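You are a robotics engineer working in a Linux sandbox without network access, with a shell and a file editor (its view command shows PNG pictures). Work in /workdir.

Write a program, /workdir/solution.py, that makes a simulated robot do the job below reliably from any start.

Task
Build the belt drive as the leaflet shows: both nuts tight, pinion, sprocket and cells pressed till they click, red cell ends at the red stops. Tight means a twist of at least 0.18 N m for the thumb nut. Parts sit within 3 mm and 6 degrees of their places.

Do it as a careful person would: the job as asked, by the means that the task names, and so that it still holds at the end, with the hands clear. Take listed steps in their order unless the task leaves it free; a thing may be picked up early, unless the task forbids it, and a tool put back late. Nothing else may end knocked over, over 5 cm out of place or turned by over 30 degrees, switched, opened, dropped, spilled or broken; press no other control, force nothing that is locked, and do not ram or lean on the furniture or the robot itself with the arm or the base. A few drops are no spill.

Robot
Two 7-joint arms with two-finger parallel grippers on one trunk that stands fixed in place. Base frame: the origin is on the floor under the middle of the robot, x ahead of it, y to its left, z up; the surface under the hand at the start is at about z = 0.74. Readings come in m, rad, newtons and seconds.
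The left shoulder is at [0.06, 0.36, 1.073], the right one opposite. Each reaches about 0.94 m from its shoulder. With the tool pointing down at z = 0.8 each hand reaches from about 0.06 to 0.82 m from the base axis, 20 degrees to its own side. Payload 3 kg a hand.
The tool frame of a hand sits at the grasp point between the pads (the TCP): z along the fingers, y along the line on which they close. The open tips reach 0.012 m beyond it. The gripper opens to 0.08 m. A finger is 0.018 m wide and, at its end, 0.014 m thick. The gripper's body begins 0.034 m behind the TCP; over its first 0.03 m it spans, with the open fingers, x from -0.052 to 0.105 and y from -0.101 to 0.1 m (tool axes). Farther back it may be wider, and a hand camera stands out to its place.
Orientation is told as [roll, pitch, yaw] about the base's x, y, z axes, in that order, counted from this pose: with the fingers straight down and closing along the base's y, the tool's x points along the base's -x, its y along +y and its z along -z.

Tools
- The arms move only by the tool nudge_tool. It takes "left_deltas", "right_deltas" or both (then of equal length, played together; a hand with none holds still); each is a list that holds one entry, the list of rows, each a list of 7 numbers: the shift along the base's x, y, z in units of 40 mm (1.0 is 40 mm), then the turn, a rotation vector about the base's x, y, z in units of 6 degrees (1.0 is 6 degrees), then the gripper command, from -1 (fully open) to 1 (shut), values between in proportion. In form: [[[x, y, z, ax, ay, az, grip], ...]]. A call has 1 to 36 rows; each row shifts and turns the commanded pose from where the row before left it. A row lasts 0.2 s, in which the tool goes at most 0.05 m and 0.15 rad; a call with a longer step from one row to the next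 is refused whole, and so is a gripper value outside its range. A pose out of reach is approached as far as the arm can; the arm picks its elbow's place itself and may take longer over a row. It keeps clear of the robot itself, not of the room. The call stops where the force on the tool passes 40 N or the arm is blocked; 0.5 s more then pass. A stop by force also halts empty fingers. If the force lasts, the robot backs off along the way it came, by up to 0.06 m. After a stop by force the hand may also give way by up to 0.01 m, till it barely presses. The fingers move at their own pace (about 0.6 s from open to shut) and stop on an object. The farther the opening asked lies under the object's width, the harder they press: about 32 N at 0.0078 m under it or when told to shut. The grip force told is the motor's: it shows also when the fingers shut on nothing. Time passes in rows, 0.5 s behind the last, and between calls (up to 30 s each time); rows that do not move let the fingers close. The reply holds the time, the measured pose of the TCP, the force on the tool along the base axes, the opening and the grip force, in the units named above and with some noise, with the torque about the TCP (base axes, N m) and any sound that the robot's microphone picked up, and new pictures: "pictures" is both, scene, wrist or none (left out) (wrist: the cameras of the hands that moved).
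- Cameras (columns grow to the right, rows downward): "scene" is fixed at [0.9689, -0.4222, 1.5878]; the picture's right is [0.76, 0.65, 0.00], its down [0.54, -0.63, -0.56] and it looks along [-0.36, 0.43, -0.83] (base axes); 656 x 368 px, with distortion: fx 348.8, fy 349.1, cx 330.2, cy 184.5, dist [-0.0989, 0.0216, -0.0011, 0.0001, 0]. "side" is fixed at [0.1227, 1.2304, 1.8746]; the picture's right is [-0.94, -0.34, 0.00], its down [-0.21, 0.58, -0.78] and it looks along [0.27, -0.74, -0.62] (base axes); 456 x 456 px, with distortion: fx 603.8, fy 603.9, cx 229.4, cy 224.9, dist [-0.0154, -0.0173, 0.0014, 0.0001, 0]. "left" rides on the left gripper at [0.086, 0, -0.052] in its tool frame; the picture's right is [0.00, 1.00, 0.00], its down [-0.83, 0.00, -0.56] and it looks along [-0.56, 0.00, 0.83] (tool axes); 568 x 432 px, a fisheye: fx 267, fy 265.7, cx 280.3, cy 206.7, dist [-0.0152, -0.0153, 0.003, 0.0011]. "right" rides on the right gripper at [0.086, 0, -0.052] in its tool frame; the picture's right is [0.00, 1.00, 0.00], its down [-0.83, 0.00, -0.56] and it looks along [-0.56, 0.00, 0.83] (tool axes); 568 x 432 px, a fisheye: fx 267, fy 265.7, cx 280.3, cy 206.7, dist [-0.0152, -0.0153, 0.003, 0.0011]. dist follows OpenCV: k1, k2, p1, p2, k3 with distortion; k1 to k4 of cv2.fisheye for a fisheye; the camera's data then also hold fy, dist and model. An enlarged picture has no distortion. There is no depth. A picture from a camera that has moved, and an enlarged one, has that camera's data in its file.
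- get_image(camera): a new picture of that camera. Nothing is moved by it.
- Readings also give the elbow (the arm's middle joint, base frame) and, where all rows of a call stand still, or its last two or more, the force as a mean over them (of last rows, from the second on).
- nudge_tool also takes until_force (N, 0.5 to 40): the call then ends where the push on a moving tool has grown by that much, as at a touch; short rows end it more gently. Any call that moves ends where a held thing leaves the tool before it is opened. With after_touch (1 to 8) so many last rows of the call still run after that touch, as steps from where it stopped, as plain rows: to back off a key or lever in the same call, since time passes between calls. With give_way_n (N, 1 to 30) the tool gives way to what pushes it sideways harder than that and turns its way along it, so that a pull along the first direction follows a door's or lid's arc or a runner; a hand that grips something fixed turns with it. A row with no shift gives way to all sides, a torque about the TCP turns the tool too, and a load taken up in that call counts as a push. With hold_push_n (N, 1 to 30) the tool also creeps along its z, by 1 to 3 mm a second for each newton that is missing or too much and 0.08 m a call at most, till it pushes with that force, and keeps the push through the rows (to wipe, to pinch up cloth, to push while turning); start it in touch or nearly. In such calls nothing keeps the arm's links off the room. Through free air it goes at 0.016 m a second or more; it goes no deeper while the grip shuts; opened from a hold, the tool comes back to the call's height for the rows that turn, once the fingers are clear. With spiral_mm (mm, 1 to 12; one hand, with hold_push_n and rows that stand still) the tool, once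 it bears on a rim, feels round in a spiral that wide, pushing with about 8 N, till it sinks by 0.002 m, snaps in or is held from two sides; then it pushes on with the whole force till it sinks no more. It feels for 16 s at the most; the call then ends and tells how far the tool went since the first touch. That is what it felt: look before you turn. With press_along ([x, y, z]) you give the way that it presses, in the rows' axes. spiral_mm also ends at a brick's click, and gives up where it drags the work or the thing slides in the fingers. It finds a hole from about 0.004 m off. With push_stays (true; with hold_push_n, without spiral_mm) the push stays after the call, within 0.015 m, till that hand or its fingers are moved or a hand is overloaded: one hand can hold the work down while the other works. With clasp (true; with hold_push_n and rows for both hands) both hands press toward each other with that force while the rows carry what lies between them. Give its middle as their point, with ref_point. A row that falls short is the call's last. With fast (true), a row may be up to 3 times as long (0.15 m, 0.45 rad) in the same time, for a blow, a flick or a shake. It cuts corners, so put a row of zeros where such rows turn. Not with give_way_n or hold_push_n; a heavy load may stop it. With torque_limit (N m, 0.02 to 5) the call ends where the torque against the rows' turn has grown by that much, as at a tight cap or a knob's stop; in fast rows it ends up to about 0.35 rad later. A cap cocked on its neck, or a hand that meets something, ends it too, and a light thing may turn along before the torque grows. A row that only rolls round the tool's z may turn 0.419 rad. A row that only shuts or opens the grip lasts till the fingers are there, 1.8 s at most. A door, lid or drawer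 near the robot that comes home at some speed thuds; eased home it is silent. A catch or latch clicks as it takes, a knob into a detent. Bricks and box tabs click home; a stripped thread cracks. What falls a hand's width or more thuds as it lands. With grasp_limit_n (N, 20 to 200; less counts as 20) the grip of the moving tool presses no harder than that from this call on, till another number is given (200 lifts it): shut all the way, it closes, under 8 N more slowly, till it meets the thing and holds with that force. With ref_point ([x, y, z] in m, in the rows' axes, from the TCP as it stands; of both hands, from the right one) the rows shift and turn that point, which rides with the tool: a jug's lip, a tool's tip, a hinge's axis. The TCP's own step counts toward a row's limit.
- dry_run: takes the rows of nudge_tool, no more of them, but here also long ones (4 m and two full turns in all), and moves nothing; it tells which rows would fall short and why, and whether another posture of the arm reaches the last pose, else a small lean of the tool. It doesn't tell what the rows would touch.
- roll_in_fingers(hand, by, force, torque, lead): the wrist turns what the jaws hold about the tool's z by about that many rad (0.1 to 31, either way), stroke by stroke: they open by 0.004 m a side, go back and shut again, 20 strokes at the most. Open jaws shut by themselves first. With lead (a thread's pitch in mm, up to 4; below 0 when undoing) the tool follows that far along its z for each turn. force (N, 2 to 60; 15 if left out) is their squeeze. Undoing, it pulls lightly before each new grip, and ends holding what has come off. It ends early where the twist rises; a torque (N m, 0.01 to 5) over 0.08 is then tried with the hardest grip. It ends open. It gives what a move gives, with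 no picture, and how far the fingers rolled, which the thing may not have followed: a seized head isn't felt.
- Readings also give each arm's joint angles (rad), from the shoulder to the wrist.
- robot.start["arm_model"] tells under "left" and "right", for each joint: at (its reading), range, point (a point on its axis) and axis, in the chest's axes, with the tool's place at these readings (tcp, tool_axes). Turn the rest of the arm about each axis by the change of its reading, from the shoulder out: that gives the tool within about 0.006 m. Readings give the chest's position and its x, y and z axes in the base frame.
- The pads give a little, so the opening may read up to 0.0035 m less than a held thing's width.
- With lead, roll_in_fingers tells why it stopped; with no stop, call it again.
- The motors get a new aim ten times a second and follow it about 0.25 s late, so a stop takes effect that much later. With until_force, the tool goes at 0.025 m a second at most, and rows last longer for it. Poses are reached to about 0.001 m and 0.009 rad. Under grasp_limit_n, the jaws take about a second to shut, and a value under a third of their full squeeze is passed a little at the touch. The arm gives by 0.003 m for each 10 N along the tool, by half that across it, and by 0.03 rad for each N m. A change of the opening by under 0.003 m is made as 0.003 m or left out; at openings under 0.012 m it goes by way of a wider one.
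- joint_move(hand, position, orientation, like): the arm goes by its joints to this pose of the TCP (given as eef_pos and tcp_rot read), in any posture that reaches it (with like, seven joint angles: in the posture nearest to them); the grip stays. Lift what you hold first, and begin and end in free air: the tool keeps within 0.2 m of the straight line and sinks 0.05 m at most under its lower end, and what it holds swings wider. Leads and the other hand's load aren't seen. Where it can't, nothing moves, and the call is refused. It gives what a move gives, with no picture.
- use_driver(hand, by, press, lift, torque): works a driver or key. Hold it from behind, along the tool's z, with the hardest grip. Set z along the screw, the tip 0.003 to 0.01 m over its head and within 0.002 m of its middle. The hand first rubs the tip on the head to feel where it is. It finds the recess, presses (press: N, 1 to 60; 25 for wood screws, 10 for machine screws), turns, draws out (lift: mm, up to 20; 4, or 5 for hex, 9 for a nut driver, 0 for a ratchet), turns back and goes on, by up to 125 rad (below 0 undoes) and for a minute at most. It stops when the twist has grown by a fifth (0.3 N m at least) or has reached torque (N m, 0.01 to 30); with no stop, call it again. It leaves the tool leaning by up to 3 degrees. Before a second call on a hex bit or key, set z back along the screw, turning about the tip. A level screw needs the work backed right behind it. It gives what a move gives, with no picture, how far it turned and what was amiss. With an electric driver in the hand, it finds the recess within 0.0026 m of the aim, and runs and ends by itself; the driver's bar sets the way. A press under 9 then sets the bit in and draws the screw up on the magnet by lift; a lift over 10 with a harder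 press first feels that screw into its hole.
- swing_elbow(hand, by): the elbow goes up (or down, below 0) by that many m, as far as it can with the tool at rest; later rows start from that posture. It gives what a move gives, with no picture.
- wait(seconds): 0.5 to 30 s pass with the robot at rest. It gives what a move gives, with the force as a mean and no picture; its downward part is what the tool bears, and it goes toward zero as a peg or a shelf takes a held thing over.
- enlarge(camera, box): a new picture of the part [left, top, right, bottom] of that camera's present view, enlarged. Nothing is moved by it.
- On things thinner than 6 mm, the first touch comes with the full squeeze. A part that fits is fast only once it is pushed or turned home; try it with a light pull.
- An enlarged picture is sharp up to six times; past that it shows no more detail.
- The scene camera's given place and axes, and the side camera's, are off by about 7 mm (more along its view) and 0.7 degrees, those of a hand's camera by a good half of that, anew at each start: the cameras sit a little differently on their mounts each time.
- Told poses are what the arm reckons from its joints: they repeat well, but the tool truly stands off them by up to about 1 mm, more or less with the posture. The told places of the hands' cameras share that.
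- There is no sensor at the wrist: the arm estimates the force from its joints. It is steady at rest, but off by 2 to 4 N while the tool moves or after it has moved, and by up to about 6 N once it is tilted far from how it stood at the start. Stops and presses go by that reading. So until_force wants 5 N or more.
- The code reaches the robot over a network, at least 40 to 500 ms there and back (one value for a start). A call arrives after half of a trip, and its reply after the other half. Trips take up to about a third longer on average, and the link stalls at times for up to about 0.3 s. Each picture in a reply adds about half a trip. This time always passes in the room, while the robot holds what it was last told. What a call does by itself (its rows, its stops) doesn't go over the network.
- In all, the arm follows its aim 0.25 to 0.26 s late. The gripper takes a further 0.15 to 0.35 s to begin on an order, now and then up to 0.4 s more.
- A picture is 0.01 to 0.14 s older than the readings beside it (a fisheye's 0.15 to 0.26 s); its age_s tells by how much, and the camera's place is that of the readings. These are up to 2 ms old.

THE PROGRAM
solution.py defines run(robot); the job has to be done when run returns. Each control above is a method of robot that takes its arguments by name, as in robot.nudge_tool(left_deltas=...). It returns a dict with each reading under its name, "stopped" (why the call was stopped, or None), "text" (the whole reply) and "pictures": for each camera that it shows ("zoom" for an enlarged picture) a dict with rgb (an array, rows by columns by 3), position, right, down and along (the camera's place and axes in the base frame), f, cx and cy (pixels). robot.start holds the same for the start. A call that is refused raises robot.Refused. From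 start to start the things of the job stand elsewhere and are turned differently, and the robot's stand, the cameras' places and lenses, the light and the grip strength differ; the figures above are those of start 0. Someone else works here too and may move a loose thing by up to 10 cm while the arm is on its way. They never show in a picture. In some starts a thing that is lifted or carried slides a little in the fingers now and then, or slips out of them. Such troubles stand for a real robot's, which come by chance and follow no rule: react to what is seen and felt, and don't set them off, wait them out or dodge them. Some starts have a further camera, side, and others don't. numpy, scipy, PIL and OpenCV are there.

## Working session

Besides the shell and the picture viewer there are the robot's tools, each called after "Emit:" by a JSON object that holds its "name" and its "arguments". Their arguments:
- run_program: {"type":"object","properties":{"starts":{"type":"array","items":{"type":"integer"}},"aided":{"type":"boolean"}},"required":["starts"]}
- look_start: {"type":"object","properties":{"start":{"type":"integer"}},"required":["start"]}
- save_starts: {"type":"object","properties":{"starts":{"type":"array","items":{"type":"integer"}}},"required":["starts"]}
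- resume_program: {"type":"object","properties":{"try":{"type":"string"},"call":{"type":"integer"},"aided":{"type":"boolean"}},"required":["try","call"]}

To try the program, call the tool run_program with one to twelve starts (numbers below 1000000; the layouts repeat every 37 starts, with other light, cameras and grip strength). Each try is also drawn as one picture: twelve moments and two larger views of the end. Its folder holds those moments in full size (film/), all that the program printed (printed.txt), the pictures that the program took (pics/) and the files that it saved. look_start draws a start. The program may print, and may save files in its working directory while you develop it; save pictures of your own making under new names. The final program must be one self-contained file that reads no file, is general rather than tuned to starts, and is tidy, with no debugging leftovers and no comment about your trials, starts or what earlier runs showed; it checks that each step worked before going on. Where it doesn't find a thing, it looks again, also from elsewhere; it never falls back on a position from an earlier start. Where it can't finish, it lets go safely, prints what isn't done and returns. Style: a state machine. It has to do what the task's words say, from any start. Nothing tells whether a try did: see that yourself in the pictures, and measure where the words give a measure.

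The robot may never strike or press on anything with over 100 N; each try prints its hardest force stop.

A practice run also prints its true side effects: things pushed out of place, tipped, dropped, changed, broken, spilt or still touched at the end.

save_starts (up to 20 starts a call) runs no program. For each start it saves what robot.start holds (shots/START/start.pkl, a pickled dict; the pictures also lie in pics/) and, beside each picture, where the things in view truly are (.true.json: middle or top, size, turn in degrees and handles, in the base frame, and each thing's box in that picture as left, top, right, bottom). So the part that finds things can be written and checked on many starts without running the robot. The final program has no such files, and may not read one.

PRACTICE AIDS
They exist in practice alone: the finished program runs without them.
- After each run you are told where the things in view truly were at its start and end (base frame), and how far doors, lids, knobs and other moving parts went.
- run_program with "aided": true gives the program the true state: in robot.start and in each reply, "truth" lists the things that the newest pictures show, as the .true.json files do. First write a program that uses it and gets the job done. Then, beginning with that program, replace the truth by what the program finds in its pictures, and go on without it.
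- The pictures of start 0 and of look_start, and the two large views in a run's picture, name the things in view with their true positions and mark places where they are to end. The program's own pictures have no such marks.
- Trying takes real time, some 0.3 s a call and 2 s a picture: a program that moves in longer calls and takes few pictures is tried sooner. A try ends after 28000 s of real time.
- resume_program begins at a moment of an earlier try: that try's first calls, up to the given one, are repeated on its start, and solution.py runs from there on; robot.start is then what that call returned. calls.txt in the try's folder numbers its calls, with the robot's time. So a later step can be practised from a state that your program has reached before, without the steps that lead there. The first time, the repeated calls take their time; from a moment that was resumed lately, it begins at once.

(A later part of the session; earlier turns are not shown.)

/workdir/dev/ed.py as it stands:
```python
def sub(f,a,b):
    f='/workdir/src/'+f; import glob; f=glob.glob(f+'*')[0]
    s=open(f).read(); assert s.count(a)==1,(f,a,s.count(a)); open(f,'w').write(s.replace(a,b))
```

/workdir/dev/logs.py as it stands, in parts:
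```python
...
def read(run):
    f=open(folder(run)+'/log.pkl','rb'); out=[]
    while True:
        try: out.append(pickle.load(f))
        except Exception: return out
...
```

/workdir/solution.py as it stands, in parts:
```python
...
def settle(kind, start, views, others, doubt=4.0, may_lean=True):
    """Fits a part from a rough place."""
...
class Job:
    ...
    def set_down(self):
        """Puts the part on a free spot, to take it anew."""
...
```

View /workdir/runs/027_start243/film.png

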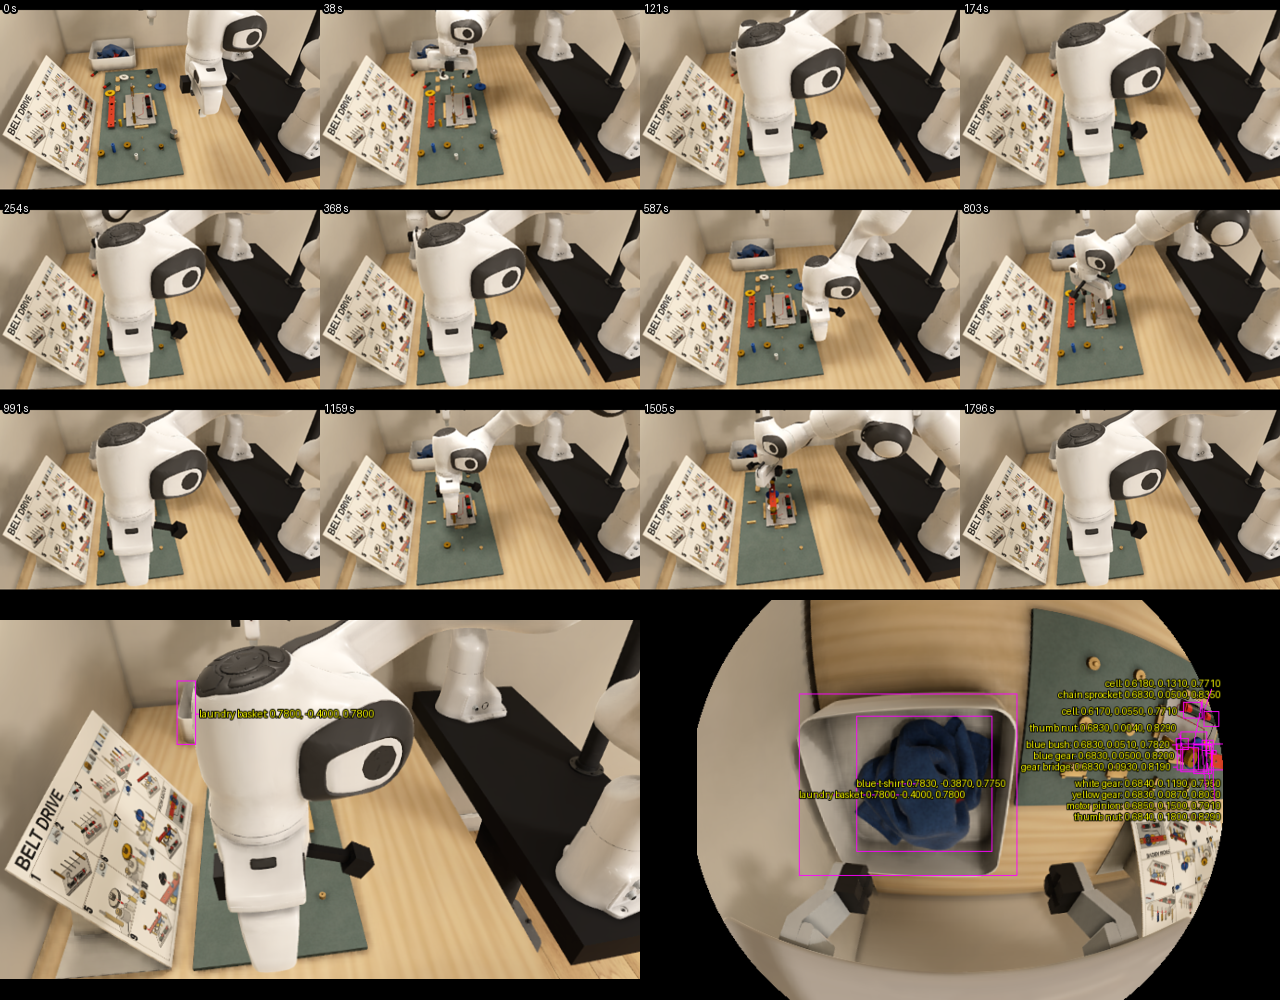

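```bash
cd /workdir; cat src/00_head.py src/10_geometry.py src/30_camera.py src/40_fit.py
```

```text
"""Builds the belt drive of the leaflet with a two-armed robot.

The hand cameras are calibrated on the drive plate, and every part is found by fitting
its known shape to the pictures.  A state machine then takes the leaflet's steps in
order: find a part, plan a grasp, pick it up, measure it in the hand, fit it, press or
tighten it, and check the result.  Lengths are in millimetres, angles in radians.
"""
import contextlib
import copy
import functools
import itertools
import math
import re
from dataclasses import dataclass, replace

import cv2
import numpy as np
from scipy import ndimage
from scipy.spatial.transform import Rotation

# --------------------------------------------------------------------------- geometry

DEG = math.pi / 180
X, Y, Z = np.eye(3)


def unit(v):
    return v / np.maximum(np.linalg.norm(v, axis=-1, keepdims=True), 1e-12)


def turn(vector):
    """The rotation matrix of a rotation vector."""
    return cv2.Rodrigues(np.asarray(vector, float))[0]


def rotation_vector(matrix):
    return Rotation.from_matrix(matrix).as_rotvec()


def angle_between(a, b):
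    return math.atan2(np.linalg.norm(np.cross(a, b)), np.dot(a, b))


def swing(a, b):
    """The smallest rotation that takes direction a to direction b."""
    axis = np.cross(a, b)
    if np.linalg.norm(axis) < 1e-9:
        axis = np.cross(a, X if abs(a[0]) < 0.9 else Y)
    return turn(unit(axis) * angle_between(a, b))


def pose(position=(0, 0, 0), rotation=np.eye(3)):
    matrix = np.eye(4)
    matrix[:3, :3], matrix[:3, 3] = rotation, position
    return matrix


def inverse(matrix):
    return pose(-matrix[:3, 3] @ matrix[:3, :3], matrix[:3, :3].T)


def shifted(matrix, shift):
    return pose(matrix[:3, 3] + shift, matrix[:3, :3])


def turned_about(point, rotation):
    return pose(point - rotation @ point, rotation)


def apply(matrix, points):
    return np.asarray(points, float) @ matrix[:3, :3].T + matrix[:3, 3]


def segment(start, end, spacing):
    """Points along a straight edge, and its direction at each."""
    start, span = np.asarray(start, float), np.subtract(end, start)
    count = max(1, round(np.linalg.norm(span) / spacing))
    points = start + np.outer((np.arange(count) + 0.5) / count, span)
    return points, np.tile(unit(span), (count, 1))


def circle(centre, radius, spacing):
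    """Points round a level circle, and its direction at each."""
    angles = np.linspace(0, math.tau, max(8, round(math.tau * radius / spacing)), endpoint=False)
    outward = np.c_[np.cos(angles), np.sin(angles), 0 * angles]
    return np.add(centre, radius * outward), outward[:, [1, 0, 2]] * (-1, 1, 0)


def ticks(low, high, spacing):
    return np.linspace(low, high, math.ceil((high - low) / spacing) + 1)


@dataclass(frozen=True)
class Cylinder:
    """An upright cylinder; teeth reach that far to either side of its radius."""
    radius: float
    bottom: float
    top: float
    colour: str
    x: float = 0
    y: float = 0
    teeth: float = 0

    def edges(self, eye, spacing):
        towards = eye[:2] - (self.x, self.y)
        bearing = math.atan2(towards[1], towards[0])
        spread = math.acos(min(1, self.radius / max(np.linalg.norm(towards), 1e-6)))
        for angle in (bearing - spread, bearing + spread):
            x, y = self.x + self.radius * math.cos(angle), self.y + self.radius * math.sin(angle)
            yield segment((x, y, self.bottom), (x, y, self.top), spacing)
        for z in (self.bottom, self.top):
            yield circle((self.x, self.y, z), self.radius, spacing)

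    def entry(self, eye, rays, slack):
        """How far along each ray the solid, shrunk by slack, begins (inf if missed)."""
        offset = eye[:2] - (self.x, self.y)
        a = rays[:, 0] ** 2 + rays[:, 1] ** 2 + 1e-12
        b = rays[:, :2] @ offset
        square = b * b - a * (offset @ offset - (self.radius - slack) ** 2)
        root = np.sqrt(np.maximum(square, 0))
        caps = np.subtract((self.bottom + slack, self.top - slack), eye[2]) / (rays[:, 2:] + 1e-12)
        near = np.maximum((-b - root) / a, caps.min(1))
        far = np.minimum((-b + root) / a, caps.max(1))
        return np.where((square > 0) & (far > near) & (far > 0), near, np.inf)

    def surface(self, spacing):
        radius = self.radius + self.teeth
        rings = [(radius, z) for z in ticks(self.bottom, self.top, 2 * spacing)]
        rings += [(r, z) for r in np.arange(radius - 2 * spacing, 0, -2 * spacing) for z in (self.bottom, self.top)]
        return np.vstack([circle((self.x, self.y, z), r, spacing)[0] for r, z in rings])


@dataclass(frozen=True)
class Box:
    x: tuple
    y: tuple
    z: tuple
    colour: str
    teeth: float = 0

    @property
    def bounds(self):
        return np.sort([self.x, self.y, self.z], axis=1).T.astype(float)

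    @property
    def corners(self):
        return np.array(list(itertools.product(self.x, self.y, self.z)), float)

    def edges(self, eye, spacing):
        corners = self.corners
        for index, bit in itertools.product(range(8), (1, 2, 4)):
            if not index & bit:
                yield segment(corners[index], corners[index | bit], spacing)

    def entry(self, eye, rays, slack):
        low, high = self.bounds
        first, second = (low + slack - eye) / (rays + 1e-12), (high - slack - eye) / (rays + 1e-12)
        near, far = np.minimum(first, second).max(1), np.maximum(first, second).min(1)
        return np.where((far > near) & (far > 0), near, np.inf)

    def surface(self, spacing):
        low, high = self.bounds
        grid = np.stack(np.meshgrid(*(ticks(a, b, spacing) for a, b in zip(low, high))), -1).reshape(-1, 3)
        return grid[((grid == low) | (grid == high)).any(1)]


@dataclass(frozen=True)
class Ring:
    """A circular edge on a face, such as the mouth of a bore."""
    radius: float
    z: float
    x: float = 0
    y: float = 0
    teeth: float = 0

    def edges(self, eye, spacing):
        yield circle((self.x, self.y, self.z), self.radius, spacing / 2)


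class Shape:
    """Solids and marks in a frame of their own."""

    def __init__(self, *members):
        self.members = members
        self.solids = [member for member in members if not isinstance(member, Ring)]
        self.points = np.vstack([solid.surface(3 if isinstance(solid, Cylinder) else 4) for solid in self.solids])
        self.middle = (self.points.min(0) + self.points.max(0)) / 2
        self.reach = np.linalg.norm(self.points - self.middle, axis=1).max()

    def entries(self, eye, points, slack=0.0):
        """For each solid, the share of the way from the eye to each point at which it is met."""
        return np.array([solid.entry(eye, points - eye, slack) for solid in self.solids])

    def hides(self, eye, points, slack=0.15):
        return self.entries(eye, points, slack).min(0) < 1

    def outline(self, eye, spacing):
        """The edges seen from the eye: points, their directions, and the size of their teeth."""
        runs = [(points, tangents, np.full(len(points), float(member.teeth)))
                for member in self.members for points, tangents in member.edges(eye, spacing)]
        points, tangents, teeth = (np.concatenate(column) for column in zip(*runs))
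        seen = ~self.hides(eye, points)
        return points[seen], tangents[seen], teeth[seen]


# ---------------------------------------------------------------------------- pictures

# Colours, as the logarithms of red/green, blue/green and green less those of the work
# board: their mean, their spread, and how common they are.  Glare has entries of its own.
PALETTE = [
    ("board", (-0.02, 0.01, -0.25), (0.045, 0.05, 0.45), 3.0),
    ("table", (0.24, -0.18, 0.3), (0.05, 0.07, 0.7), 3.0),
    ("table", (0.29, -0.35, 0.3), (0.05, 0.07, 0.6), 0.4),
    ("white", (0.11, 0.05, 0.65), (0.035, 0.05, 0.4), 0.5),
    ("white", (0.06, 0.09, 1.1), (0.04, 0.06, 0.2), 0.2),
    ("black", (0.10, 0.06, -1.2), (0.04, 0.05, 0.6), 0.5),
    ("yellow", (0.36, -1.45, 0.2), (0.10, 0.35, 0.7), 1.0),
    ("yellow", (0.18, -0.75, 1.0), (0.10, 0.22, 0.25), 0.3),
    ("blue", (-0.5, 0.72, -0.3), (0.25, 0.15, 0.7), 1.0),
    ("red", (1.3, -0.22, -0.6), (0.35, 0.15, 0.7), 1.0),
    ("green", (-0.13, -0.17, -1.0), (0.08, 0.06, 0.45), 0.5),
]
COLOURS = ["board", "table", "white", "black", "yellow", "blue", "red", "green"]
CHANNELS = {name: index for index, name in enumerate(COLOURS)}
CHANNELS.update(brass=CHANNELS["yellow"], wood=CHANNELS["table"], steel=CHANNELS["white"])
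EDGE_DIRECTIONS = 8


def colour_odds(rgb, board_colour):
    """For each colour the chance that a pixel shows it; white in deep shade may look black."""
    logs = np.log(rgb + 6) - np.log(board_colour + 6).astype(np.float32)
    tones = (logs[..., 0] - logs[..., 1], logs[..., 2] - logs[..., 1], logs[..., 1])
    odds = np.zeros((len(COLOURS), *rgb.shape[:2]), np.float32)
    for name, mean, spread, share in PALETTE:
        distance = sum(((tone - m) / s) ** 2 for tone, m, s in zip(tones, mean, spread))
        odds[CHANNELS[name]] += share / math.prod(spread) * (1 + distance / 6) ** -4.5
    odds /= odds.sum(0) + 0.03
    odds[CHANNELS["white"]] += 0.8 * odds[CHANNELS["black"]]
    return list(odds)


def edge_strengths(rgb):
    """For each direction, how surely an edge runs across it near a pixel."""
    dx, dy = (cv2.Sobel(rgb, cv2.CV_32F, *order, scale=1 / 8) for order in ((1, 0), (0, 1)))
    xx, xy, yy = (dx * dx).sum(2), (dx * dy).sum(2), (dy * dy).sum(2)
    strength = np.clip(np.sqrt((xx + yy) * 120 / (rgb.mean(2) + 30)) / 8 - 0.3, 0, 1)
    direction = np.arctan2(2 * xy, xx - yy) / 2
    return [cv2.blur(cv2.dilate(strength * np.cos(direction - angle) ** 8, np.ones((3, 3))), (3, 3))
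            for angle in np.linspace(0, math.pi, EDGE_DIRECTIONS, endpoint=False, dtype=np.float32)]


class View:
    """One picture of a hand camera, with all that is needed to project into it."""

    def __init__(self, picture, camera, tool, opening, load=None):
        self.rgb = np.asarray(picture["rgb"])
        self.camera, self.tool, self.hand = camera, tool, hand_shape(round(opening))
        self.loads = [Thing(load.shape, tool @ load.pose)] if load else []
        self.focal = np.array([picture["f"], picture.get("fy", picture["f"])])
        self.centre = np.array([picture["cx"], picture["cy"]])
        self.fisheye = picture["dist"] if picture.get("model") == "fisheye" else None
        self.size = np.array(self.rgb.shape[1::-1])
        self.shrink = 3 if self.fisheye is None else 1

    @property
    def pose(self):
        return self.tool @ self.camera.mount

    @property
    def eye(self):
        return self.pose[:3, 3]

    def from_the_hand(self):
        """The same picture in the tool's frame, for looking at the load."""
        view = copy.copy(self)
        view.tool, view.loads = pose(), []
        return view

    def lens(self, points):
        """Pixels of points that are given in the camera's frame."""
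        if self.fisheye is None:
            return self.centre + self.focal * points[..., :2] / np.maximum(points[..., 2:], 1e-3)
        radius = np.hypot(points[..., 0], points[..., 1]) + 1e-9
        angle = np.minimum(np.arctan2(radius, points[..., 2]), 1.5)
        bent = angle * np.polyval([*self.fisheye[::-1], 1], angle * angle)
        return self.centre + self.focal * points[..., :2] * (bent / radius)[..., None]

    def project(self, points):
        return self.lens(apply(inverse(self.pose), points))

    def pixels_per_mm(self, point):
        local = apply(inverse(self.pose), point)
        return self.focal[0] / (local[2] if self.fisheye is None else np.linalg.norm(local))

    def contains(self, pixels, border=4):
        inside = ((pixels > border) & (pixels < self.size - 1 - border)).all(-1)
        if self.fisheye is None:
            return inside
        return inside & (np.linalg.norm(pixels - self.size / 2, axis=-1) < 0.485 * self.size[0] - border)

    def sees(self, points, others=()):
        """Which points are in the picture and hidden neither by the hand nor by other things."""
        seen, eye = self.contains(self.project(points)), self.eye
        screens = [(Thing(self.hand, self.tool), -1.0), *((load, -2.0) for load in self.loads)]
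        for screen, slack in screens + [(thing, 0.3) for thing in others]:
            shape, place = screen.shape, screen.pose
            local_eye, local = apply(inverse(place), eye), apply(inverse(place), points)
            rays, towards = unit(local - local_eye), shape.middle - local_eye
            close = seen & (towards @ towards - (rays @ towards) ** 2 < (shape.reach + 2) ** 2)
            if close.any():
                seen[close] = ~shape.hides(local_eye, local[close], slack)
        return seen

    def features(self):
        """Colour odds and edge strengths, from 0 to 255, at a coarser scale if the picture is enlarged."""
        small = cv2.resize(self.rgb, None, fx=1 / self.shrink, fy=1 / self.shrink, interpolation=cv2.INTER_AREA)
        smooth = cv2.GaussianBlur(small.astype(np.float32), (0, 0), 0.7)
        return (255 * np.array(colour_odds(smooth, self.camera.board_colour) + edge_strengths(smooth))).astype(np.uint8)

    def feature_index(self, pixels):
        """Where pixels lie in one flattened channel of the features."""
        columns, rows = np.rint((pixels + 0.5) / self.shrink - 0.5).astype(np.int32).T
        return rows * self.features.shape[2] + columns


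@functools.lru_cache(maxsize=8)
def blurred(view, sigma):
    return cv2.GaussianBlur(view.rgb.astype(np.float32), (0, 0), sigma)


def sample(image, pixels):
    """Interpolates an image at a two-dimensional array of pixels."""
    return cv2.remap(image, pixels.astype(np.float32), None, cv2.INTER_LINEAR, borderMode=cv2.BORDER_REPLICATE)


@dataclass
class Camera:
    """What is learnt about one hand camera: how it really sits, and its colour cast."""
    mount: np.ndarray
    board_colour: np.ndarray


def guess_board_colour(picture):
    """The work board's colour in a camera, judged by the white gripper at the foot of its picture."""
    white = np.median(np.asarray(picture["rgb"])[-32:-7, 200:370], axis=(0, 1)) + 6
    return white / white[1] * (79, 92, 91) - 6


# ------------------------------------------------------------------- fitting by edges

def nearest_edges(view, pixels, normals, window, ramp):
    """Looks along each normal for the nearest strong edge; gives its offset and its contrast.

    A row of teeth is averaged along its length and so becomes one edge, `ramp` pixels soft.
    """
    fine = max(0.5, window / 7)
    step = np.maximum(fine, ramp / 2.5)[:, None]
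    steps = np.arange(-13, 14)
    tangents = normals[:, ::-1] * (-1, 1)
    line = pixels[:, None] + (step * steps)[..., None] * normals[:, None]
    image = blurred(view, 2.0 ** round(math.log2(0.8 * fine)))
    breadth = np.maximum(2.5 * fine, 1.3 * ramp)[:, None]
    profile = np.mean([sample(image, line + (k * breadth * tangents)[:, None]) for k in np.linspace(-1, 1, 7)], axis=0)
    rise = profile[:, 4:] + profile[:, 3:-1] - profile[:, 1:-3] - profile[:, :-4]
    contrast = np.linalg.norm(rise, axis=2) / 2 * np.sqrt(120 / (profile[:, 2:-2].mean(2) + 30))
    before, here, after = contrast[:, :-2], contrast[:, 1:-1], contrast[:, 2:]
    offsets = step * steps[3:-3]
    nearness = np.exp(-0.5 * (offsets / np.maximum(0.6 * window, ramp)[:, None]) ** 2)
    merit = np.minimum(here, 45) * nearness * ((here >= before) & (here > after))
    best = (np.arange(len(pixels)), merit.argmax(1))
    bend = np.minimum(before[best] - 2 * here[best] + after[best], -1e-6)
    offset = offsets[best] + step[:, 0] * np.clip((before[best] - after[best]) / (2 * bend), -0.5, 0.5)
    return offset, here[best] * (merit[best] > 0)


@dataclass
class Fit:
    pose: np.ndarray
    support: float
    correction: np.ndarray


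def fit_edges(shape, start, views, doubt, windows, others=(), axes=np.eye(3), mount_doubt=(0,) * 6,
              size_doubt=0.0, spacing=1.5):
    """Moves a shape until its edges lie on those of the pictures.

    `doubt` tells how far the shape may be shifted along and turned about `axes`, and
    `mount_doubt` the same for the camera on its mount.  `windows` are the distances, in
    millimetres, within which edges are sought in each round.  The support of the result is
    the share of the visible outline that lies on an edge.
    """
    spread = np.array([*doubt, *mount_doubt, size_doubt], float)
    free = np.flatnonzero(spread)
    pivot = apply(start, shape.middle)

    def placed(state):
        rotation = turn(axes @ state[3:6])
        return pose(pivot + axes @ state[:3] + rotation @ (start[:3, 3] - pivot), rotation @ start[:3, :3])

    def mount(state):
        return pose(state[6:9], turn(state[9:12]))

    def projected(view, state, points):
        grown = shape.middle + (points - shape.middle) * (1 + state[12])
        return view.lens(apply(inverse(view.pose @ mount(state)) @ placed(state), grown))

    state, support = np.zeros(13), 0.0
    for window in windows:
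        rows = []
        for view in views:
            place = placed(state)
            scale = view.pixels_per_mm(apply(place, shape.middle))
            points, tangents, teeth = shape.outline(apply(inverse(place), view.eye), max(spacing, 3 / scale))
            seen = view.sees(apply(place, points), others)
            if seen.sum() < 6:
                continue
            points, tangents, teeth = points[seen], tangents[seen], teeth[seen]
            pixels = projected(view, state, points)
            normals = unit(projected(view, state, points + 0.05 * tangents) - pixels)[:, ::-1] * (-1, 1)
            reach = max(window * scale, 1.5)
            offset, contrast = nearest_edges(view, pixels, normals, reach, 1.2 * teeth * scale)
            slopes = [((projected(view, state + 1e-4 * np.eye(13)[k], points) - pixels) * normals).sum(1) / 1e-4
                      for k in free]
            noise = np.sqrt(0.3 ** 2 + (0.1 * scale) ** 2 + (0.3 * teeth * scale) ** 2)
            rows.append(np.column_stack([offset, contrast, noise, np.hypot(noise, 0.25 * reach), *slopes]))
        if not rows:
            return Fit(start, 0.0, pose())
        table = np.vstack(rows)
        offset, contrast, noise, tolerance = table[:, :4].T
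        slopes, trust, change = table[:, 4:], np.clip((contrast - 5) / 15, 0, 1), np.zeros(len(free))
        for _ in range(5):
            weight = 0.3 * trust / (1 + ((offset - slopes @ change) / tolerance) ** 2) / noise ** 2
            normal = slopes.T @ (slopes * weight[:, None]) + np.diag(spread[free] ** -2.0)
            change = np.linalg.solve(normal, slopes.T @ (weight * offset) - state[free] / spread[free] ** 2)
        state[free] += change
        support = float(np.mean(trust * (abs(offset - slopes @ change) < 2.5 * noise)))
    return Fit(placed(state), support, mount(state))
```

```bash
cd /workdir; cat src/45_search.py src/53_relief.py src/60_plan.py
```

```text
# ------------------------------------------------------------------ searching by looks

def grid(xs, ys, zs):
    return np.stack(np.meshgrid(xs, ys, zs, indexing="ij"), -1).astype(float)


def sunflower(count):
    """Points spread evenly over the unit disc."""
    radii, angles = np.sqrt((np.arange(count) + 0.5) / count), 2.39996 * np.arange(count)
    return np.c_[radii * np.cos(angles), radii * np.sin(angles)]


def template(shape, place, view, others):
    """What a shape at this place should show: channels, pixels, and weights that sum up its looks.

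    Its colours count for it inside its outline and against it just outside, and its edges
    count for it.  The last result is the share of the shape that is in sight.
    """
    eye, rim = apply(inverse(place), view.eye), max(4.0, 0.06 * shape.reach)
    facing = swing(Z, unit(shape.middle - eye))[:, :2].T
    probes = shape.middle + (shape.reach + rim) * sunflower(350 if shape.reach < 60 else 1500) @ facing
    core, body, halo = (shape.entries(eye, probes, slack) for slack in (0.5, -0.3 * rim, -rim))
    inside = np.isfinite(core.min(0))
    outside = np.isfinite(halo.min(0)) & ~np.isfinite(body.min(0))
    colours = np.array([CHANNELS[solid.colour] for solid in shape.solids])
    edge, tangents, _ = shape.outline(eye, min(0.2 * shape.reach, 12))
    points = apply(place, np.vstack([eye + (probes - eye)[inside] * core.min(0)[inside, None], probes[outside], edge]))
    pixels, seen = view.project(points), view.sees(points, others)
    dx, dy = (view.project(apply(place, edge + 0.1 * tangents)) - pixels[len(pixels) - len(edge):]).T
    directions = np.rint(np.arctan2(dx, -dy) / math.pi * EDGE_DIRECTIONS).astype(int) % EDGE_DIRECTIONS
    channels = np.concatenate([colours[core.argmin(0)[inside]], colours[halo.argmin(0)[outside]],
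                               len(COLOURS) + directions])
    group = np.repeat([0, 1, 2], [inside.sum(), outside.sum(), len(edge)])[seen]
    weights = (np.array([0.6, -0.6, 0.4]) / np.maximum(np.bincount(group, minlength=3), 5))[group]
    return channels[seen], pixels[seen], weights / 255, np.mean(seen)


def looks(shape, place, shifts, views, others):
    """How much the pictures look like the shape, from 0 to 1, at each of some small shifts of its place."""
    total, sight = np.zeros(len(shifts)), 0.0
    middle = apply(place, shape.middle)
    for view in views:
        channels, pixels, weights, share = template(shape, place, view, others)
        if share > 0.2:
            moves = view.feature_index(view.project(middle + shifts) - view.project(middle))
            index = channels * view.features[0].size + view.feature_index(pixels)
            total += share * (view.features.take(index + moves[:, None], mode="clip") @ weights)
            sight += share
    return total / max(sight, 0.6)


def best_places(shape, places, shifts, views, others, penalty=lambda place: 0):
    """Some rough places, each at its best shift, the best first."""
    scores = np.array([looks(shape, place, shifts, views, others) - penalty(place) for place in places])
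    return [shifted(places[index], shifts[scores[index].argmax()]) for index in np.argsort(-scores.max(1))]


def attitudes(kind):
    """The ways in which a part may stand, lean or lie."""
    if kind is BRIDGE:
        return [turn(Z * bearing) for bearing in np.arange(0, math.tau, 4 * DEG)]
    tilts = [tilt * DEG for tilt in (0, 15, 30, 55, 75, 90, 105, 125, 155, 180) if tilt <= 90 or not kind.reversible]
    return [turn(Z * bearing) @ turn(Y * tilt) for tilt in tilts for bearing in np.linspace(
        0, math.tau, max(1, round(math.tau * math.sin(tilt) * kind.shape.reach / 8)), endpoint=False)]


def resting(kind, attitude, spot):
    """The place of a part with its coloured portion over the spot and its lowest point level with it."""
    offsets = (kind.shape.points - kind.badge.middle) @ attitude.T
    return pose(spot - offsets[:, 2].min() * Z - attitude @ kind.badge.middle, attitude)


@dataclass
class Sighting:
    pose: np.ndarray
    score: float


def judge(kind, fit, views, others):
    """How well a fitted part agrees with the pictures, from 0 to 1."""
    return Sighting(fit.pose, 0.6 * looks(kind.shape, fit.pose, np.zeros((1, 3)), views, others)[0] + 0.4 * fit.support)


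def settle(kind, start, views, others, doubt=4.0, may_lean=True):
    """Fits a part from a rough place."""
    angle = min(0.3, 1.5 * doubt / kind.shape.reach)
    turns = (angle, angle, angle * (kind is BRIDGE)) if may_lean else (0, 0, angle)
    windows = [doubt * share for share in (1, 0.7, 0.5) if doubt * share > 1] + [1, 0.6, 0.6]
    fit = fit_edges(kind.shape, start, views, (doubt, doubt, doubt, *turns), windows, others,
                    start[:3, :3] if may_lean else np.eye(3))
    return judge(kind, fit, views, others)


def level_axis(place):
    """The upright or level direction that is nearest to a part's axis."""
    axis = place[:3, 2]
    return np.sign(axis[2]) * Z if abs(axis[2]) > 0.7 else unit(axis * (1, 1, 0))


def levelled(kind, sighting, views, others):
    """The part set upright or lying flat, if the pictures agree with that as well."""
    axis, level = sighting.pose[:3, 2], level_axis(sighting.pose)
    if angle_between(axis, level) > min(16 * DEG, 3 / kind.shape.reach):
        return sighting
    start = turned_about(apply(sighting.pose, kind.shape.middle), swing(axis, level)) @ sighting.pose
    trial = settle(kind, start, views, others, 1.5, may_lean=False)
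    return trial if trial.score > sighting.score - 0.06 else sighting


def find_in_hand(kind, expected, views, sure_of_lean):
    """Where a part sits between the pads: about where it was taken, unless it has slid or turned."""
    views = [view.from_the_hand() for view in views]
    lean = 0.004 if sure_of_lean else 0.04
    fit = fit_edges(kind.shape, expected, views, (0.3, 0.5, 0.3, 0.004, lean, 0.004), (1.5, 1, 0.6, 0.6),
                    size_doubt=0.02 * (kind is not BRIDGE))
    kept = judge(kind, fit, views, ())
    angles = np.arange(-50, 51, 10) * DEG * min(1, 25 / kind.shape.reach)
    places = [turned_about(PAD_CENTRE * Z, turn(Y * angle)) @ expected for angle in angles]
    shifts = grid(ticks(-9, 9, 1.5), [0], ticks(-6, 15, 1.5)).reshape(-1, 3)
    angle = min(0.15, 3 / kind.shape.reach)
    slid = max((judge(kind, fit_edges(kind.shape, start, views, (2, 0.5, 2, 0.01, angle, 0.01), (2, 1.5, 1, 0.6, 0.6)), views, ())
                for start in best_places(kind.shape, places, shifts, views, ())[:3]), key=lambda found: found.score)
    turned = angle_between(slid.pose[:3, 2], expected[:3, 2])
    return slid if slid.score > kept.score + 0.06 + 0.2 * turned else kept


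class Overview:
    """The colours that several pictures agree on, at some heights over a grid of floor points.

    A picture counts only where it shows no known thing, down to the lowest of the heights.
    """
    SPACING = 4

    def __init__(self, views, floor, heights=(0,), known=()):
        self.floor, flat = floor[:, :, 0], floor.reshape(-1, 3)
        self.agreed = np.zeros((len(COLOURS), *self.floor.shape[:2]))
        for height in heights:
            total, count = np.zeros((len(COLOURS), len(flat)), np.float32), np.zeros(len(flat))
            for view in views:
                rays = flat + height * Z - view.eye
                beyond = view.eye + rays * (1 - (height - heights[0]) / rays[:, 2:])
                seen = view.sees(beyond, known)
                colours = view.features[:len(COLOURS)].reshape(len(COLOURS), -1)
                total[:, seen] += np.log(colours[:, view.feature_index(view.project(beyond[seen]))] / 255 + 0.1)
                count += seen
            agreed = (np.exp(total / np.maximum(count, 1)) - 0.1) * (count >= (2 if height else 1))
            self.agreed = np.maximum(self.agreed, agreed.reshape(self.agreed.shape))

    def patches(self, colour, free=True):
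        """The points of each patch of a colour where the ground is free, the largest first."""
        labels, count = ndimage.label(ndimage.gaussian_filter(self.agreed[CHANNELS[colour]] * free, 0.8) > 0.3)
        return sorted((self.floor[labels == label] for label in range(1, count + 1)), key=len, reverse=True)


# ---------------------------------------------------------------------------- clearances

MARGINS = (1, 2, 4, 12)
# How wide a berth the fingers and the gripper's body give to things, and the body's berth below.
TIGHT, FAIR, ROOMY = (1, 2, 1), (1, 4, 3), (4, 12, 6)
BODY_POINTS = np.vstack([solid.surface(5) for solid in HAND_BODY])


@functools.lru_cache(maxsize=32)
def finger_points(opening):
    points = np.vstack([solid.surface(2.5) for solid in fingers(opening)])
    return points[(points[:, 2] > -9) | (abs(points[:, 1]) > opening / 2 + 13)]


@functools.lru_cache(maxsize=48)
def stamp(shape, place):
    """The corner of a thing's footprint and its heights there, widened by each of the margins."""
    place = np.frombuffer(place).reshape(4, 4)
    points, teeth = apply(place, shape.points), max(solid.teeth for solid in shape.solids)
    low, high = points.min(0).astype(int) - MARGINS[-1] - 3, points.max(0).astype(int) + MARGINS[-1] + 3
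    cells, sky = grid(np.arange(low[0], high[0]), np.arange(low[1], high[1]), [low[2]]), 1e5
    eye = (low + high) / 2 * (1, 1, 0) + (sky + low[2]) * Z
    shares = shape.entries(apply(inverse(place), eye), apply(inverse(place), cells.reshape(-1, 3)), -0.3 - teeth).min(0)
    heights = (low[2] + sky * (1 - np.minimum(shares, 1.005)) - 0.3 - teeth).reshape(cells.shape[:2]).astype(np.float32)
    return low[:2], np.array([cv2.dilate(heights, cv2.getStructuringElement(cv2.MORPH_ELLIPSE, (2 * margin + 1,) * 2))
                              for margin in MARGINS])


class Relief:
    """The height of everything on the table, for keeping the hand clear of it."""
    CORNER, SIZE = np.array([150, -750]), np.array([1000, 1500])

    def __init__(self, things, table):
        self.heights = np.full((len(MARGINS), *self.SIZE), table, np.float32)
        for thing in things:
            corner, heights = stamp(thing.shape, thing.pose.tobytes())
            (i, j), (a, b) = np.maximum(corner - self.CORNER, 0), np.maximum(self.CORNER - corner, 0)
            area = self.heights[:, i:i + heights.shape[1] - a, j:j + heights.shape[2] - b]
            np.maximum(area, heights[:, a:a + area.shape[1], b:b + area.shape[2]], out=area)

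    def gaps(self, frames, points, margin):
        """For each frame, how far points that are fixed in it could sink before they touch something."""
        frames = frames.astype(np.float32)
        placed = frames[:, :3, :3] @ points.T.astype(np.float32) + frames[:, :3, 3:]
        i, j = (np.clip(placed[:, k] - self.CORNER[k] + 0.5, 0, self.SIZE[k] - 1).astype(np.int32) for k in (0, 1))
        return (placed[:, 2] - self.heights[MARGINS.index(margin)][i, j]).min(1)

    def clearance(self, tools, opening, berth):
        """How far the hand could sink from each pose."""
        return np.minimum(self.gaps(tools, finger_points(round(opening)), berth[0]) - 0.6,
                          self.gaps(tools, BODY_POINTS, berth[1]) - berth[2])


# ------------------------------------------------------------------------------ planning

SPARE_OPENING, BACK_OFF = 8, 20
STAGING_COST, PUSHING_COST = 12, 20
SPINS = np.array([pose(rotation=turn(Z * angle * DEG)) for angle in np.arange(0, 360, 7.5)])


@dataclass(frozen=True, eq=False)
class Grasp:
    """The tool's pose in the part's frame, the width between the pads, and the lean in degrees.

    The lean is infinite for a part that is held by its ends.  With a skew, the closing pads
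    first turn the lying part by that much about the vertical.
    """
    tool: np.ndarray
    width: float
    lean: float
    cost: float = 0.0
    skew: float = 0.0

    @property
    def opening(self):
        if math.isinf(self.lean):
            return self.width + SPARE_OPENING + 2 * bool(self.skew)
        return (self.width + 18 * abs(math.sin(self.skew))) / math.cos(self.skew) + SPARE_OPENING

    def fits(self, opening):
        """Whether shut fingers stand as far apart as they do on the part."""
        return -4 < opening - self.width < 3


def pinch(contact, attitude):
    return pose(contact, attitude @ POINTING_DOWN) @ pose(-PAD_CENTRE * Z)


def dip(lean, room):
    """How far leaning fingers are drawn back, so that their corners clear what lies under them."""
    return max(0.0, (12 - PAD_CENTRE) * abs(math.cos(lean * DEG)) + 9 * abs(math.sin(lean * DEG)) - room + 1.5)


def bridge_grasps():
    for y, yaw, lean, roll in itertools.product((0, 47, -47, 88, -88), (90, -90), range(-50, 51, 10), (0, 6, -6)):
        attitude = turn(Y * roll * DEG) @ turn(Z * yaw * DEG) @ turn(Y * lean * DEG)
        contact = (0, y, BRIDGE.heights[0] + dip(lean, 7))
        yield Grasp(pinch(contact, attitude), BRIDGE.width, lean, (y / 70) ** 2 + abs(roll) / 4)


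def standing_grasps(kind, upright):
    most = 30 if kind.disc else 170
    for (rank, height), lean, back in itertools.product(enumerate(kind.heights), range(-most, most + 1, 10), (0, 3.5)):
        if upright or kind.reversible:
            contact = height + max(back, dip(lean, height - kind.disc))
        else:
            contact = height - max(back, dip(lean, kind.length - height))
        yield Grasp(pinch(contact * Z, turn(Y * lean * DEG)), kind.width, lean, 0.5 * rank + 2 * back)


def lying_grasps(kind):
    slender = kind.length > 2 * kind.width
    skews = (0, 20, -20, 32, -32, 40, -40, 48, -48) if slender else (0,)
    leans = (*range(-170, 171, 10), 45, -45, 135, -135)
    for (rank, height), lean, back, skew in itertools.product(enumerate(kind.heights), leans, (0, 2.5), skews):
        if not (skew and (back or abs(height - kind.length / 2) > 1)):
            contact = (np.sign(lean) * max(back, dip(lean - 90, kind.width / 2)), 0, height)
            cost = 0.5 * rank + back + abs(skew) / 8
            yield Grasp(pinch(contact, turn(Y * lean * DEG)), kind.width, lean, cost, skew * DEG)
    if slender:
        slants = ((0, 0), (4, 0), (-4, 0), (0, 14), (0, -14), (0, 26), (0, -26))
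        for back, (aside, skew), yaw in itertools.product((3, 6), slants, (90, -90)):
            tool = pinch((back, aside, kind.length / 2), turn(Y * 90 * DEG) @ turn(Z * yaw * DEG))
            yield Grasp(tool, kind.length, math.inf, (back + abs(aside)) / 2 + abs(skew) / 6, skew * DEG)


def grasps(kind, place):
    if kind is BRIDGE:
        return bridge_grasps()
    return standing_grasps(kind, place[2, 2] > 0) if abs(place[2, 2]) > 0.75 else lying_grasps(kind)


def same_places(kind, place, flips=False):
    """All frames in which a part looks as it does at this place, the first with its y level."""
    if kind is BRIDGE:
        return place[None]
    up = place[2, :3]
    frames = place @ pose(rotation=turn(Z * math.atan2(up[1], up[0]) * (abs(up[2]) < 0.9999))) @ SPINS
    if flips and kind.reversible:
        return np.concatenate([frames, frames @ pose(kind.length * Z, turn(X * math.pi))])
    return frames


def backed_off(tools, distance=BACK_OFF):
    return tools @ pose(-distance * Z)


def near(tools, tool, distance, angle):
    return ((np.linalg.norm(tools[..., :3, 3] - tool[:3, 3], axis=-1) < distance)
            & ((tools[..., :3, :3] * tool[:3, :3]).sum((-1, -2)) > 1 + 2 * math.cos(angle)))


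def avoidance(poses, spoiled):
    """The cost of being near poses that were already tried in vain."""
    return sum(8.0 * near(poses, tried, 8, 20 * DEG) for tried in spoiled)


@dataclass
class Choice:
    """A pose of the tool, how far above it the hand has to stop, and what it costs."""
    tool: np.ndarray = None
    lift: float = 0.0
    cost: float = math.inf


def choose(arm, relief, tools, grasp, costs=0.0, drop=0.0):
    """The best of some tool poses at which the fingers can close or open on a part, and back off."""
    def needed_lift(some, berth):
        return np.max([np.zeros(len(some)), -relief.clearance(some, grasp.opening, berth),
                       -relief.clearance(some, grasp.width, berth),
                       -relief.clearance(backed_off(some), grasp.opening, berth)], axis=0)

    costs = costs + arm.strain(tools)
    order = np.argsort(costs)[:np.isfinite(costs).sum()]
    order = order[relief.gaps(tools[order], finger_points(round(grasp.opening)), TIGHT[0]) > -drop]
    best = Choice()
    for batch in map(list, itertools.batched(order, 8)):
        if costs[batch[0]] >= best.cost:
            break
        for berth, extra in ((TIGHT, 5.0), (FAIR, 1.5), (ROOMY, 0.0)):
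            lift = needed_lift(tools[batch], berth)
            cost = np.where(lift > drop, np.inf, costs[batch] + extra + lift / 30)
            index = cost.argmin()
            if cost[index] < best.cost:
                best = Choice(tools[batch[index]], float(lift[index]), float(cost[index]))
            if np.isinf(cost[index]):
                break
    return best


def choose_seat(arm, relief, step, seat, grasp):
    """How the hand can bring a part that it holds like this to its seat."""
    if abs(grasp.lean) > step.lean + 2 or (step.kind is NUT and math.hypot(*grasp.tool[:2, 3]) > 1.5):
        return Choice()
    tools = same_places(step.kind, shifted(seat, step.rest * Z)) @ grasp.tool
    costs = 1.0 * ~near(tools, arm.pose, math.inf, 5 * DEG) if arm.load else 0.0
    return choose(arm, relief, tools, replace(grasp, skew=0), costs, step.drop)


def free_spots(arm, bench, relief):
    """A few clear, flat spots near the arm for setting a part down."""
    spots = apply(bench.plate, grid(np.arange(-240, 80, 20), arm.side * np.arange(0, 330, 20), [0]).reshape(-1, 3))
    spots[:, 2] = bench.floor(spots)
    spots = spots[np.argsort(np.linalg.norm(spots - apply(bench.plate, (-110, 170 * arm.side, 0)), axis=1))]
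    disc, chosen = np.c_[28 * sunflower(60), np.zeros(60)], []
    for spot in spots:
        clear = relief.gaps(pose(spot)[None], disc, 12)[0] > -1 and np.ptp(bench.floor(spot + 1.4 * disc)) < 1
        if clear and all(np.linalg.norm(spot - other) > 70 for other in chosen):
            chosen.append(spot)
    return chosen[:3]


def choose_stage(arm, relief, kind, spots, grasp, slant=0.0):
    """How the hand can set a part down to take it anew: so that it will right itself, or else lying.

    With a slant, one side of the part comes down first.
    """
    tilts = [] if kind is CELL else [(0, 0)]
    if kind not in (CELL, BRIDGE):
        tipping = math.atan2(kind.shape.solids[0].radius, kind.length / 2)
        tilts += [(share * tipping, 4 * abs(share)) for share in (0.3, -0.3, 0.55, -0.55)]
    if kind is not BRIDGE:
        tilts += [(side * 90 * DEG, 3 if kind is CELL else 3 + STAGING_COST) for side in (-1, 1)]
    places, costs = [], []
    for spot, (tilt, cost) in itertools.product(spots, tilts):
        attitude = turn(Y * (tilt + slant))
        offsets = (kind.shape.points - kind.shape.middle) @ attitude.T
        place = pose(-offsets[:, 2].min() * Z, attitude) @ pose(-kind.shape.middle)
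        places.append(pose(spot) @ SPINS[::3] @ place)
        costs += [cost] * len(SPINS[::3])
    if not places:
        return Choice()
    tools = np.concatenate(places) @ grasp.tool
    return choose(arm, relief, tools, replace(grasp, skew=0), np.array(costs), drop=4.0 if slant else 1.0)


@dataclass
class Plan:
    part: Part = None
    arm: Arm = None
    grasp: Grasp = Grasp(None, 0, 0)
    pick: np.ndarray = None
    cost: float = math.inf
    push: np.ndarray = None


def plan_pick(arms, bench, part, step, spoiled=()):
    """The best way to pick a part up: for its seat if that can be done, else for setting it down anew."""
    relief, frames, best = bench.relief(but=part), same_places(part.kind, part.pose, flips=True), Plan(part)
    for arm in arms:
        spots, here = free_spots(arm, bench, relief), arm.pose
        far_side = 1.5 * (arm.side * apply(inverse(bench.plate), part.middle)[1] < -20)
        for grasp in sorted(grasps(part.kind, part.pose), key=lambda grasp: grasp.cost + abs(grasp.lean) / 100):
            if grasp.cost + far_side >= best.cost:
                continue
            tools = turned_about(part.middle, turn(Z * grasp.skew)) @ frames @ grasp.tool
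            costs = grasp.cost + far_side + 1.0 * ~near(tools, here, 110, 10 * DEG) + avoidance(tools, spoiled)
            if (costs + arm.strain(tools)).min() >= best.cost:
                continue
            pick = choose(arm, relief, tools, grasp, costs)
            if pick.cost >= best.cost:
                continue
            cost = pick.cost + choose_seat(arm, relief, step, bench.plate @ step.seat, grasp).cost
            if pick.cost + STAGING_COST < min(cost, best.cost):
                cost = min(cost, pick.cost + STAGING_COST + choose_stage(arm, relief, part.kind, spots, grasp).cost)
            if cost < best.cost:
                best = Plan(part, arm, grasp, pick.tool, cost)
    return best


@functools.cache
def pushing_poses(opening):
    """Poses of the hand with the toe of a finger, or of both if shut, at the origin, to push along x; and their costs."""
    tools, costs, tips = [], [], finger_points(opening)
    rolls = range(-45, 46, 3) if opening else range(-21, 22, 3)
    for yaw, lean, roll in itertools.product(range(0, 360, 10), range(-40, 41, 8), rolls):
        attitude = turn(Z * yaw * DEG) @ turn(X * roll * DEG) @ turn(Y * lean * DEG) @ POINTING_DOWN
        for pusher in [tips[side * tips[:, 1] > 0] for side in (-1, 1) if side * roll < 7] if opening else [tips]:
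            points = pusher @ attitude.T
            toe = points[points[:, 2] < points[:, 2].min() + 6]
            tools.append(pose(-np.array([toe[:, 0].max(), toe[:, 1].mean(), toe[:, 2].min()]), attitude))
            costs.append(3 * abs(math.sin(2 * yaw * DEG)) + 8 * max(0, -attitude[0, 2]) + 40 / (np.ptp(toe[:, 1]) + 1))
    return np.array(tools), np.array(costs)


def pushing_frame(part, way):
    """A frame under a part's middle with its x along the way of a push."""
    return pose((*part.middle[:2], part.points[:, 2].min() + 1), turn(Z * math.atan2(way[1], way[0])))


def pushes(arm, part, frame, relief):
    """The ways in which a finger can come down behind a part, the best first: cost, tool and opening."""
    alone, found = Relief([part], -math.inf), []
    breadth = np.ptp(apply(inverse(frame), part.points)[:, 1])
    asides = (0, 9, -9, 18, -18) if breadth > 35 and abs(part.pose[2, 2]) < 0.5 else (0,)
    for opening in (0, FULL_OPENING):
        poses, costs = pushing_poses(opening)
        inside = shifted(frame, 35 * unit(arm.shoulder - frame[:3, 3]))
        poses, costs = (some[arm.strain(inside @ poses) < 10] for some in (poses, costs))
        for aside, behind in itertools.product(asides, (8, 14, 22, 30)):
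            tools = frame @ pose((-behind, aside, 0)) @ poses
            total = costs + arm.strain(tools) + behind / 20 + abs(aside) / 8
            best = np.argsort(total)[:(total < 30).sum()]
            best = best[relief.gaps(tools[best], BODY_POINTS[::50], FAIR[1]) > -8][:200]
            tools, total = tools[best], total[best]
            tools[:, 2, 3] += 1 - relief.clearance(tools, opening, FAIR)
            bites = -alone.gaps(pose(behind * frame[:3, 0]) @ tools, finger_points(opening), 1)
            found += [(cost + max(10 - bite, 0), tool, opening) for cost, tool, bite in zip(total, tools, bites) if bite > 3]
    return sorted(found, key=lambda option: option[0])


def pushing_ways(bench, part):
    """Directions for a push, each with its cost: along the bench's edges, and by the axis of a lying part."""
    lying = abs(part.pose[2, 2]) < 0.5
    heading = unit(part.pose[:3, 2] * (1, 1, 0)) if lying else bench.plate[:3, 0]
    ways = [(turn(Z * eighth * 45 * DEG) @ heading, 2.0 * lying * (eighth % 2)) for eighth in range(8)]
    edges = [turn(Z * quarter * 90 * DEG) @ bench.plate[:3, 0] for quarter in range(4)]
    return ways + [(edge, 1.0) for edge in edges if max(edge @ way for way, _ in ways) < math.cos(6 * DEG)]


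def plan_push(arms, bench, part, step, spoiled):
    """The best way to push a cramped part to where it can be taken, or at least toward the open."""
    everything, others, best = bench.relief(), bench.relief(but=part), Plan(part)
    start, middle, core = part.pose, part.middle, 0.75 * part.shape.points + 0.25 * part.shape.middle
    for (way, extra), arm in itertools.product(pushing_ways(bench, part), arms):
        frame, inward = pushing_frame(part, way), bench.open_side(middle) @ way
        if inward < -0.5 or others.gaps(shifted(start, 6 * way)[None], core, 1)[0] < -1.5:
            continue
        options = pushes(arm, part, frame, everything)
        for distance in (6, 15, 35, 60):
            strokes = np.array([pose(shift * way) for shift in ticks(5, distance + 5, 6)])
            while options and (np.isinf(arm.strain(strokes[-1] @ options[0][1]))
                               or others.clearance(strokes @ options[0][1], options[0][2], FAIR).min() < 0):
                options.pop(0)
            if not options or others.gaps(strokes[:-1] @ start, core, 1).min() < -1.5:
                break
            cost, tool, opening = options[0]
            cost = PUSHING_COST + cost / 2 + extra + 3 * (distance < 10) + avoidance(frame, spoiled)
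            cost += (0.35 - inward) * distance / 20
            after = math.inf
            if cost < best.cost and bench.floor(middle + (distance + 8) * way) == bench.floor(middle):
                part.pose = shifted(start, distance * way)
                after = plan_pick(arms, bench, part, step).cost
                part.pose = start
            cost += min(after, 36) / 3 + (20 if inward < 0.35 and after > PUSHING_COST + 10 * inward else 0)
            if cost < best.cost:
                best = Plan(part, arm, Grasp(None, opening, 0), tool, cost, strokes[-1, :3, 3])
    return best
```

```bash
cd /workdir/dev; cat > e2.py <<'EOF'
from ed import sub
sub('70_job','''            except Trouble as trouble:
                print(f"Trouble in''','''            except FAULTS as trouble:
                print(f"Trouble in''')
sub('70_job','''            with contextlib.suppress(Trouble):
                self.set_down()''','''            with contextlib.suppress(*FAULTS):
                self.set_down()''')
sub('70_job','''MOST_ATTEMPTS = 20
''','''FAULTS = (Trouble, ArithmeticError, LookupError, ValueError, cv2.error)
MOST_ATTEMPTS = 20
''')
sub('45_search','''    trial = settle(kind, start, views, others, 1.5, may_lean=False)
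    return trial if trial.score > sighting.score - 0.06 else sighting''','''    righted = settle(kind, start, views, others, 1.5, may_lean=False)
    return righted if righted.score > sighting.score - 0.06 else sighting''')
EOF
python3 e2.py; cd ..; cat dev/build.py; python3 dev/build.py solution.py; wc solution.py; python3 -m pyflakes solution.py 2>&1 | head; awk 'length>120{print FILENAME":"FNR": "length}' src/*.py; python3 - <<'EOF'
import ast,re,collections
s=open('/workdir/solution.py').read(); t=ast.parse(s)
words=collections.Counter(re.findall(r'[A-Za-z_]\w*',s))
names=set()
for n in ast.walk(t):
    if isinstance(n,(ast.FunctionDef,ast.ClassDef)): names.add(n.name)
    elif isinstance(n,ast.Name) and isinstance(n.ctx,ast.Store): names.add(n.id)
    elif isinstance(n,ast.Attribute) and isinstance(n.ctx,ast.Store): names.add(n.attr)
    elif isinstance(n,ast.arg): names.add(n.arg)
    elif isinstance(n,ast.alias): names.add(n.asname or n.name)
print([n for n in names if words[n]<2])
for f in ast.walk(t):
    if isinstance(f,ast.FunctionDef):
        st={n.id for n in ast.walk(f) if isinstance(n,ast.Name) and isinstance(n.ctx,ast.Store)}|{a.arg for a in f.args.args}
        ld={n.id for n in ast.walk(f) if isinstance(n,ast.Name) and isinstance(n.ctx,ast.Load)}
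        if st-ld-{'_','self'}: print(f.name,st-ld-{'_','self'})
EOF
grep -nE "open\(|truth|pickle|print\(" solution.py
```

```text
import glob,sys
out=sys.argv[1] if len(sys.argv)>1 else '/workdir/dev/core.py'
open(out,'w').write(''.join(open(f).read() for f in sorted(glob.glob('/workdir/src/[0-9]*.py'))).rstrip()+'\n')
  2098  12205 101309 solution.py
python3.13: No module named pyflakes
src/45_search.py:121: 130
src/50_arm.py:114: 131
src/50_arm.py:157: 124
src/50_arm.py:211: 123
src/55_bench.py:114: 124
src/55_bench.py:156: 122
src/55_bench.py:175: 123
src/55_bench.py:193: 129
src/55_bench.py:208: 124
src/60_plan.py:220: 122
src/60_plan.py:255: 125
src/65_pilot.py:15: 124
src/65_pilot.py:44: 125
src/70_job.py:4: 125
src/70_job.py:5: 127
src/70_job.py:80: 125
src/70_job.py:118: 124
src/70_job.py:160: 121
src/70_job.py:167: 128
src/70_job.py:308: 129
src/70_job.py:334: 128
[]
edges {'eye'}
edges {'eye'}
1748:                print(f"Trouble in '{state.__name__}': {trouble}.")
1769:        print("The work board is not to be seen.")
1797:            print(f"The {self.step.kind.name} is not to be found.")
1850:            print(f"The {part.kind.name} is no longer where it was.")
1861:            print(f"There seems to be no way to take the {part.kind.name}.")
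2039:            print(f"{'Done, but not felt to be fast' if loose else 'Done'}: {step.title}.")
2045:        print(f"The {step.kind.name} is not on its seat.")
2080:            print(f"Not done: {step.title}.")
```

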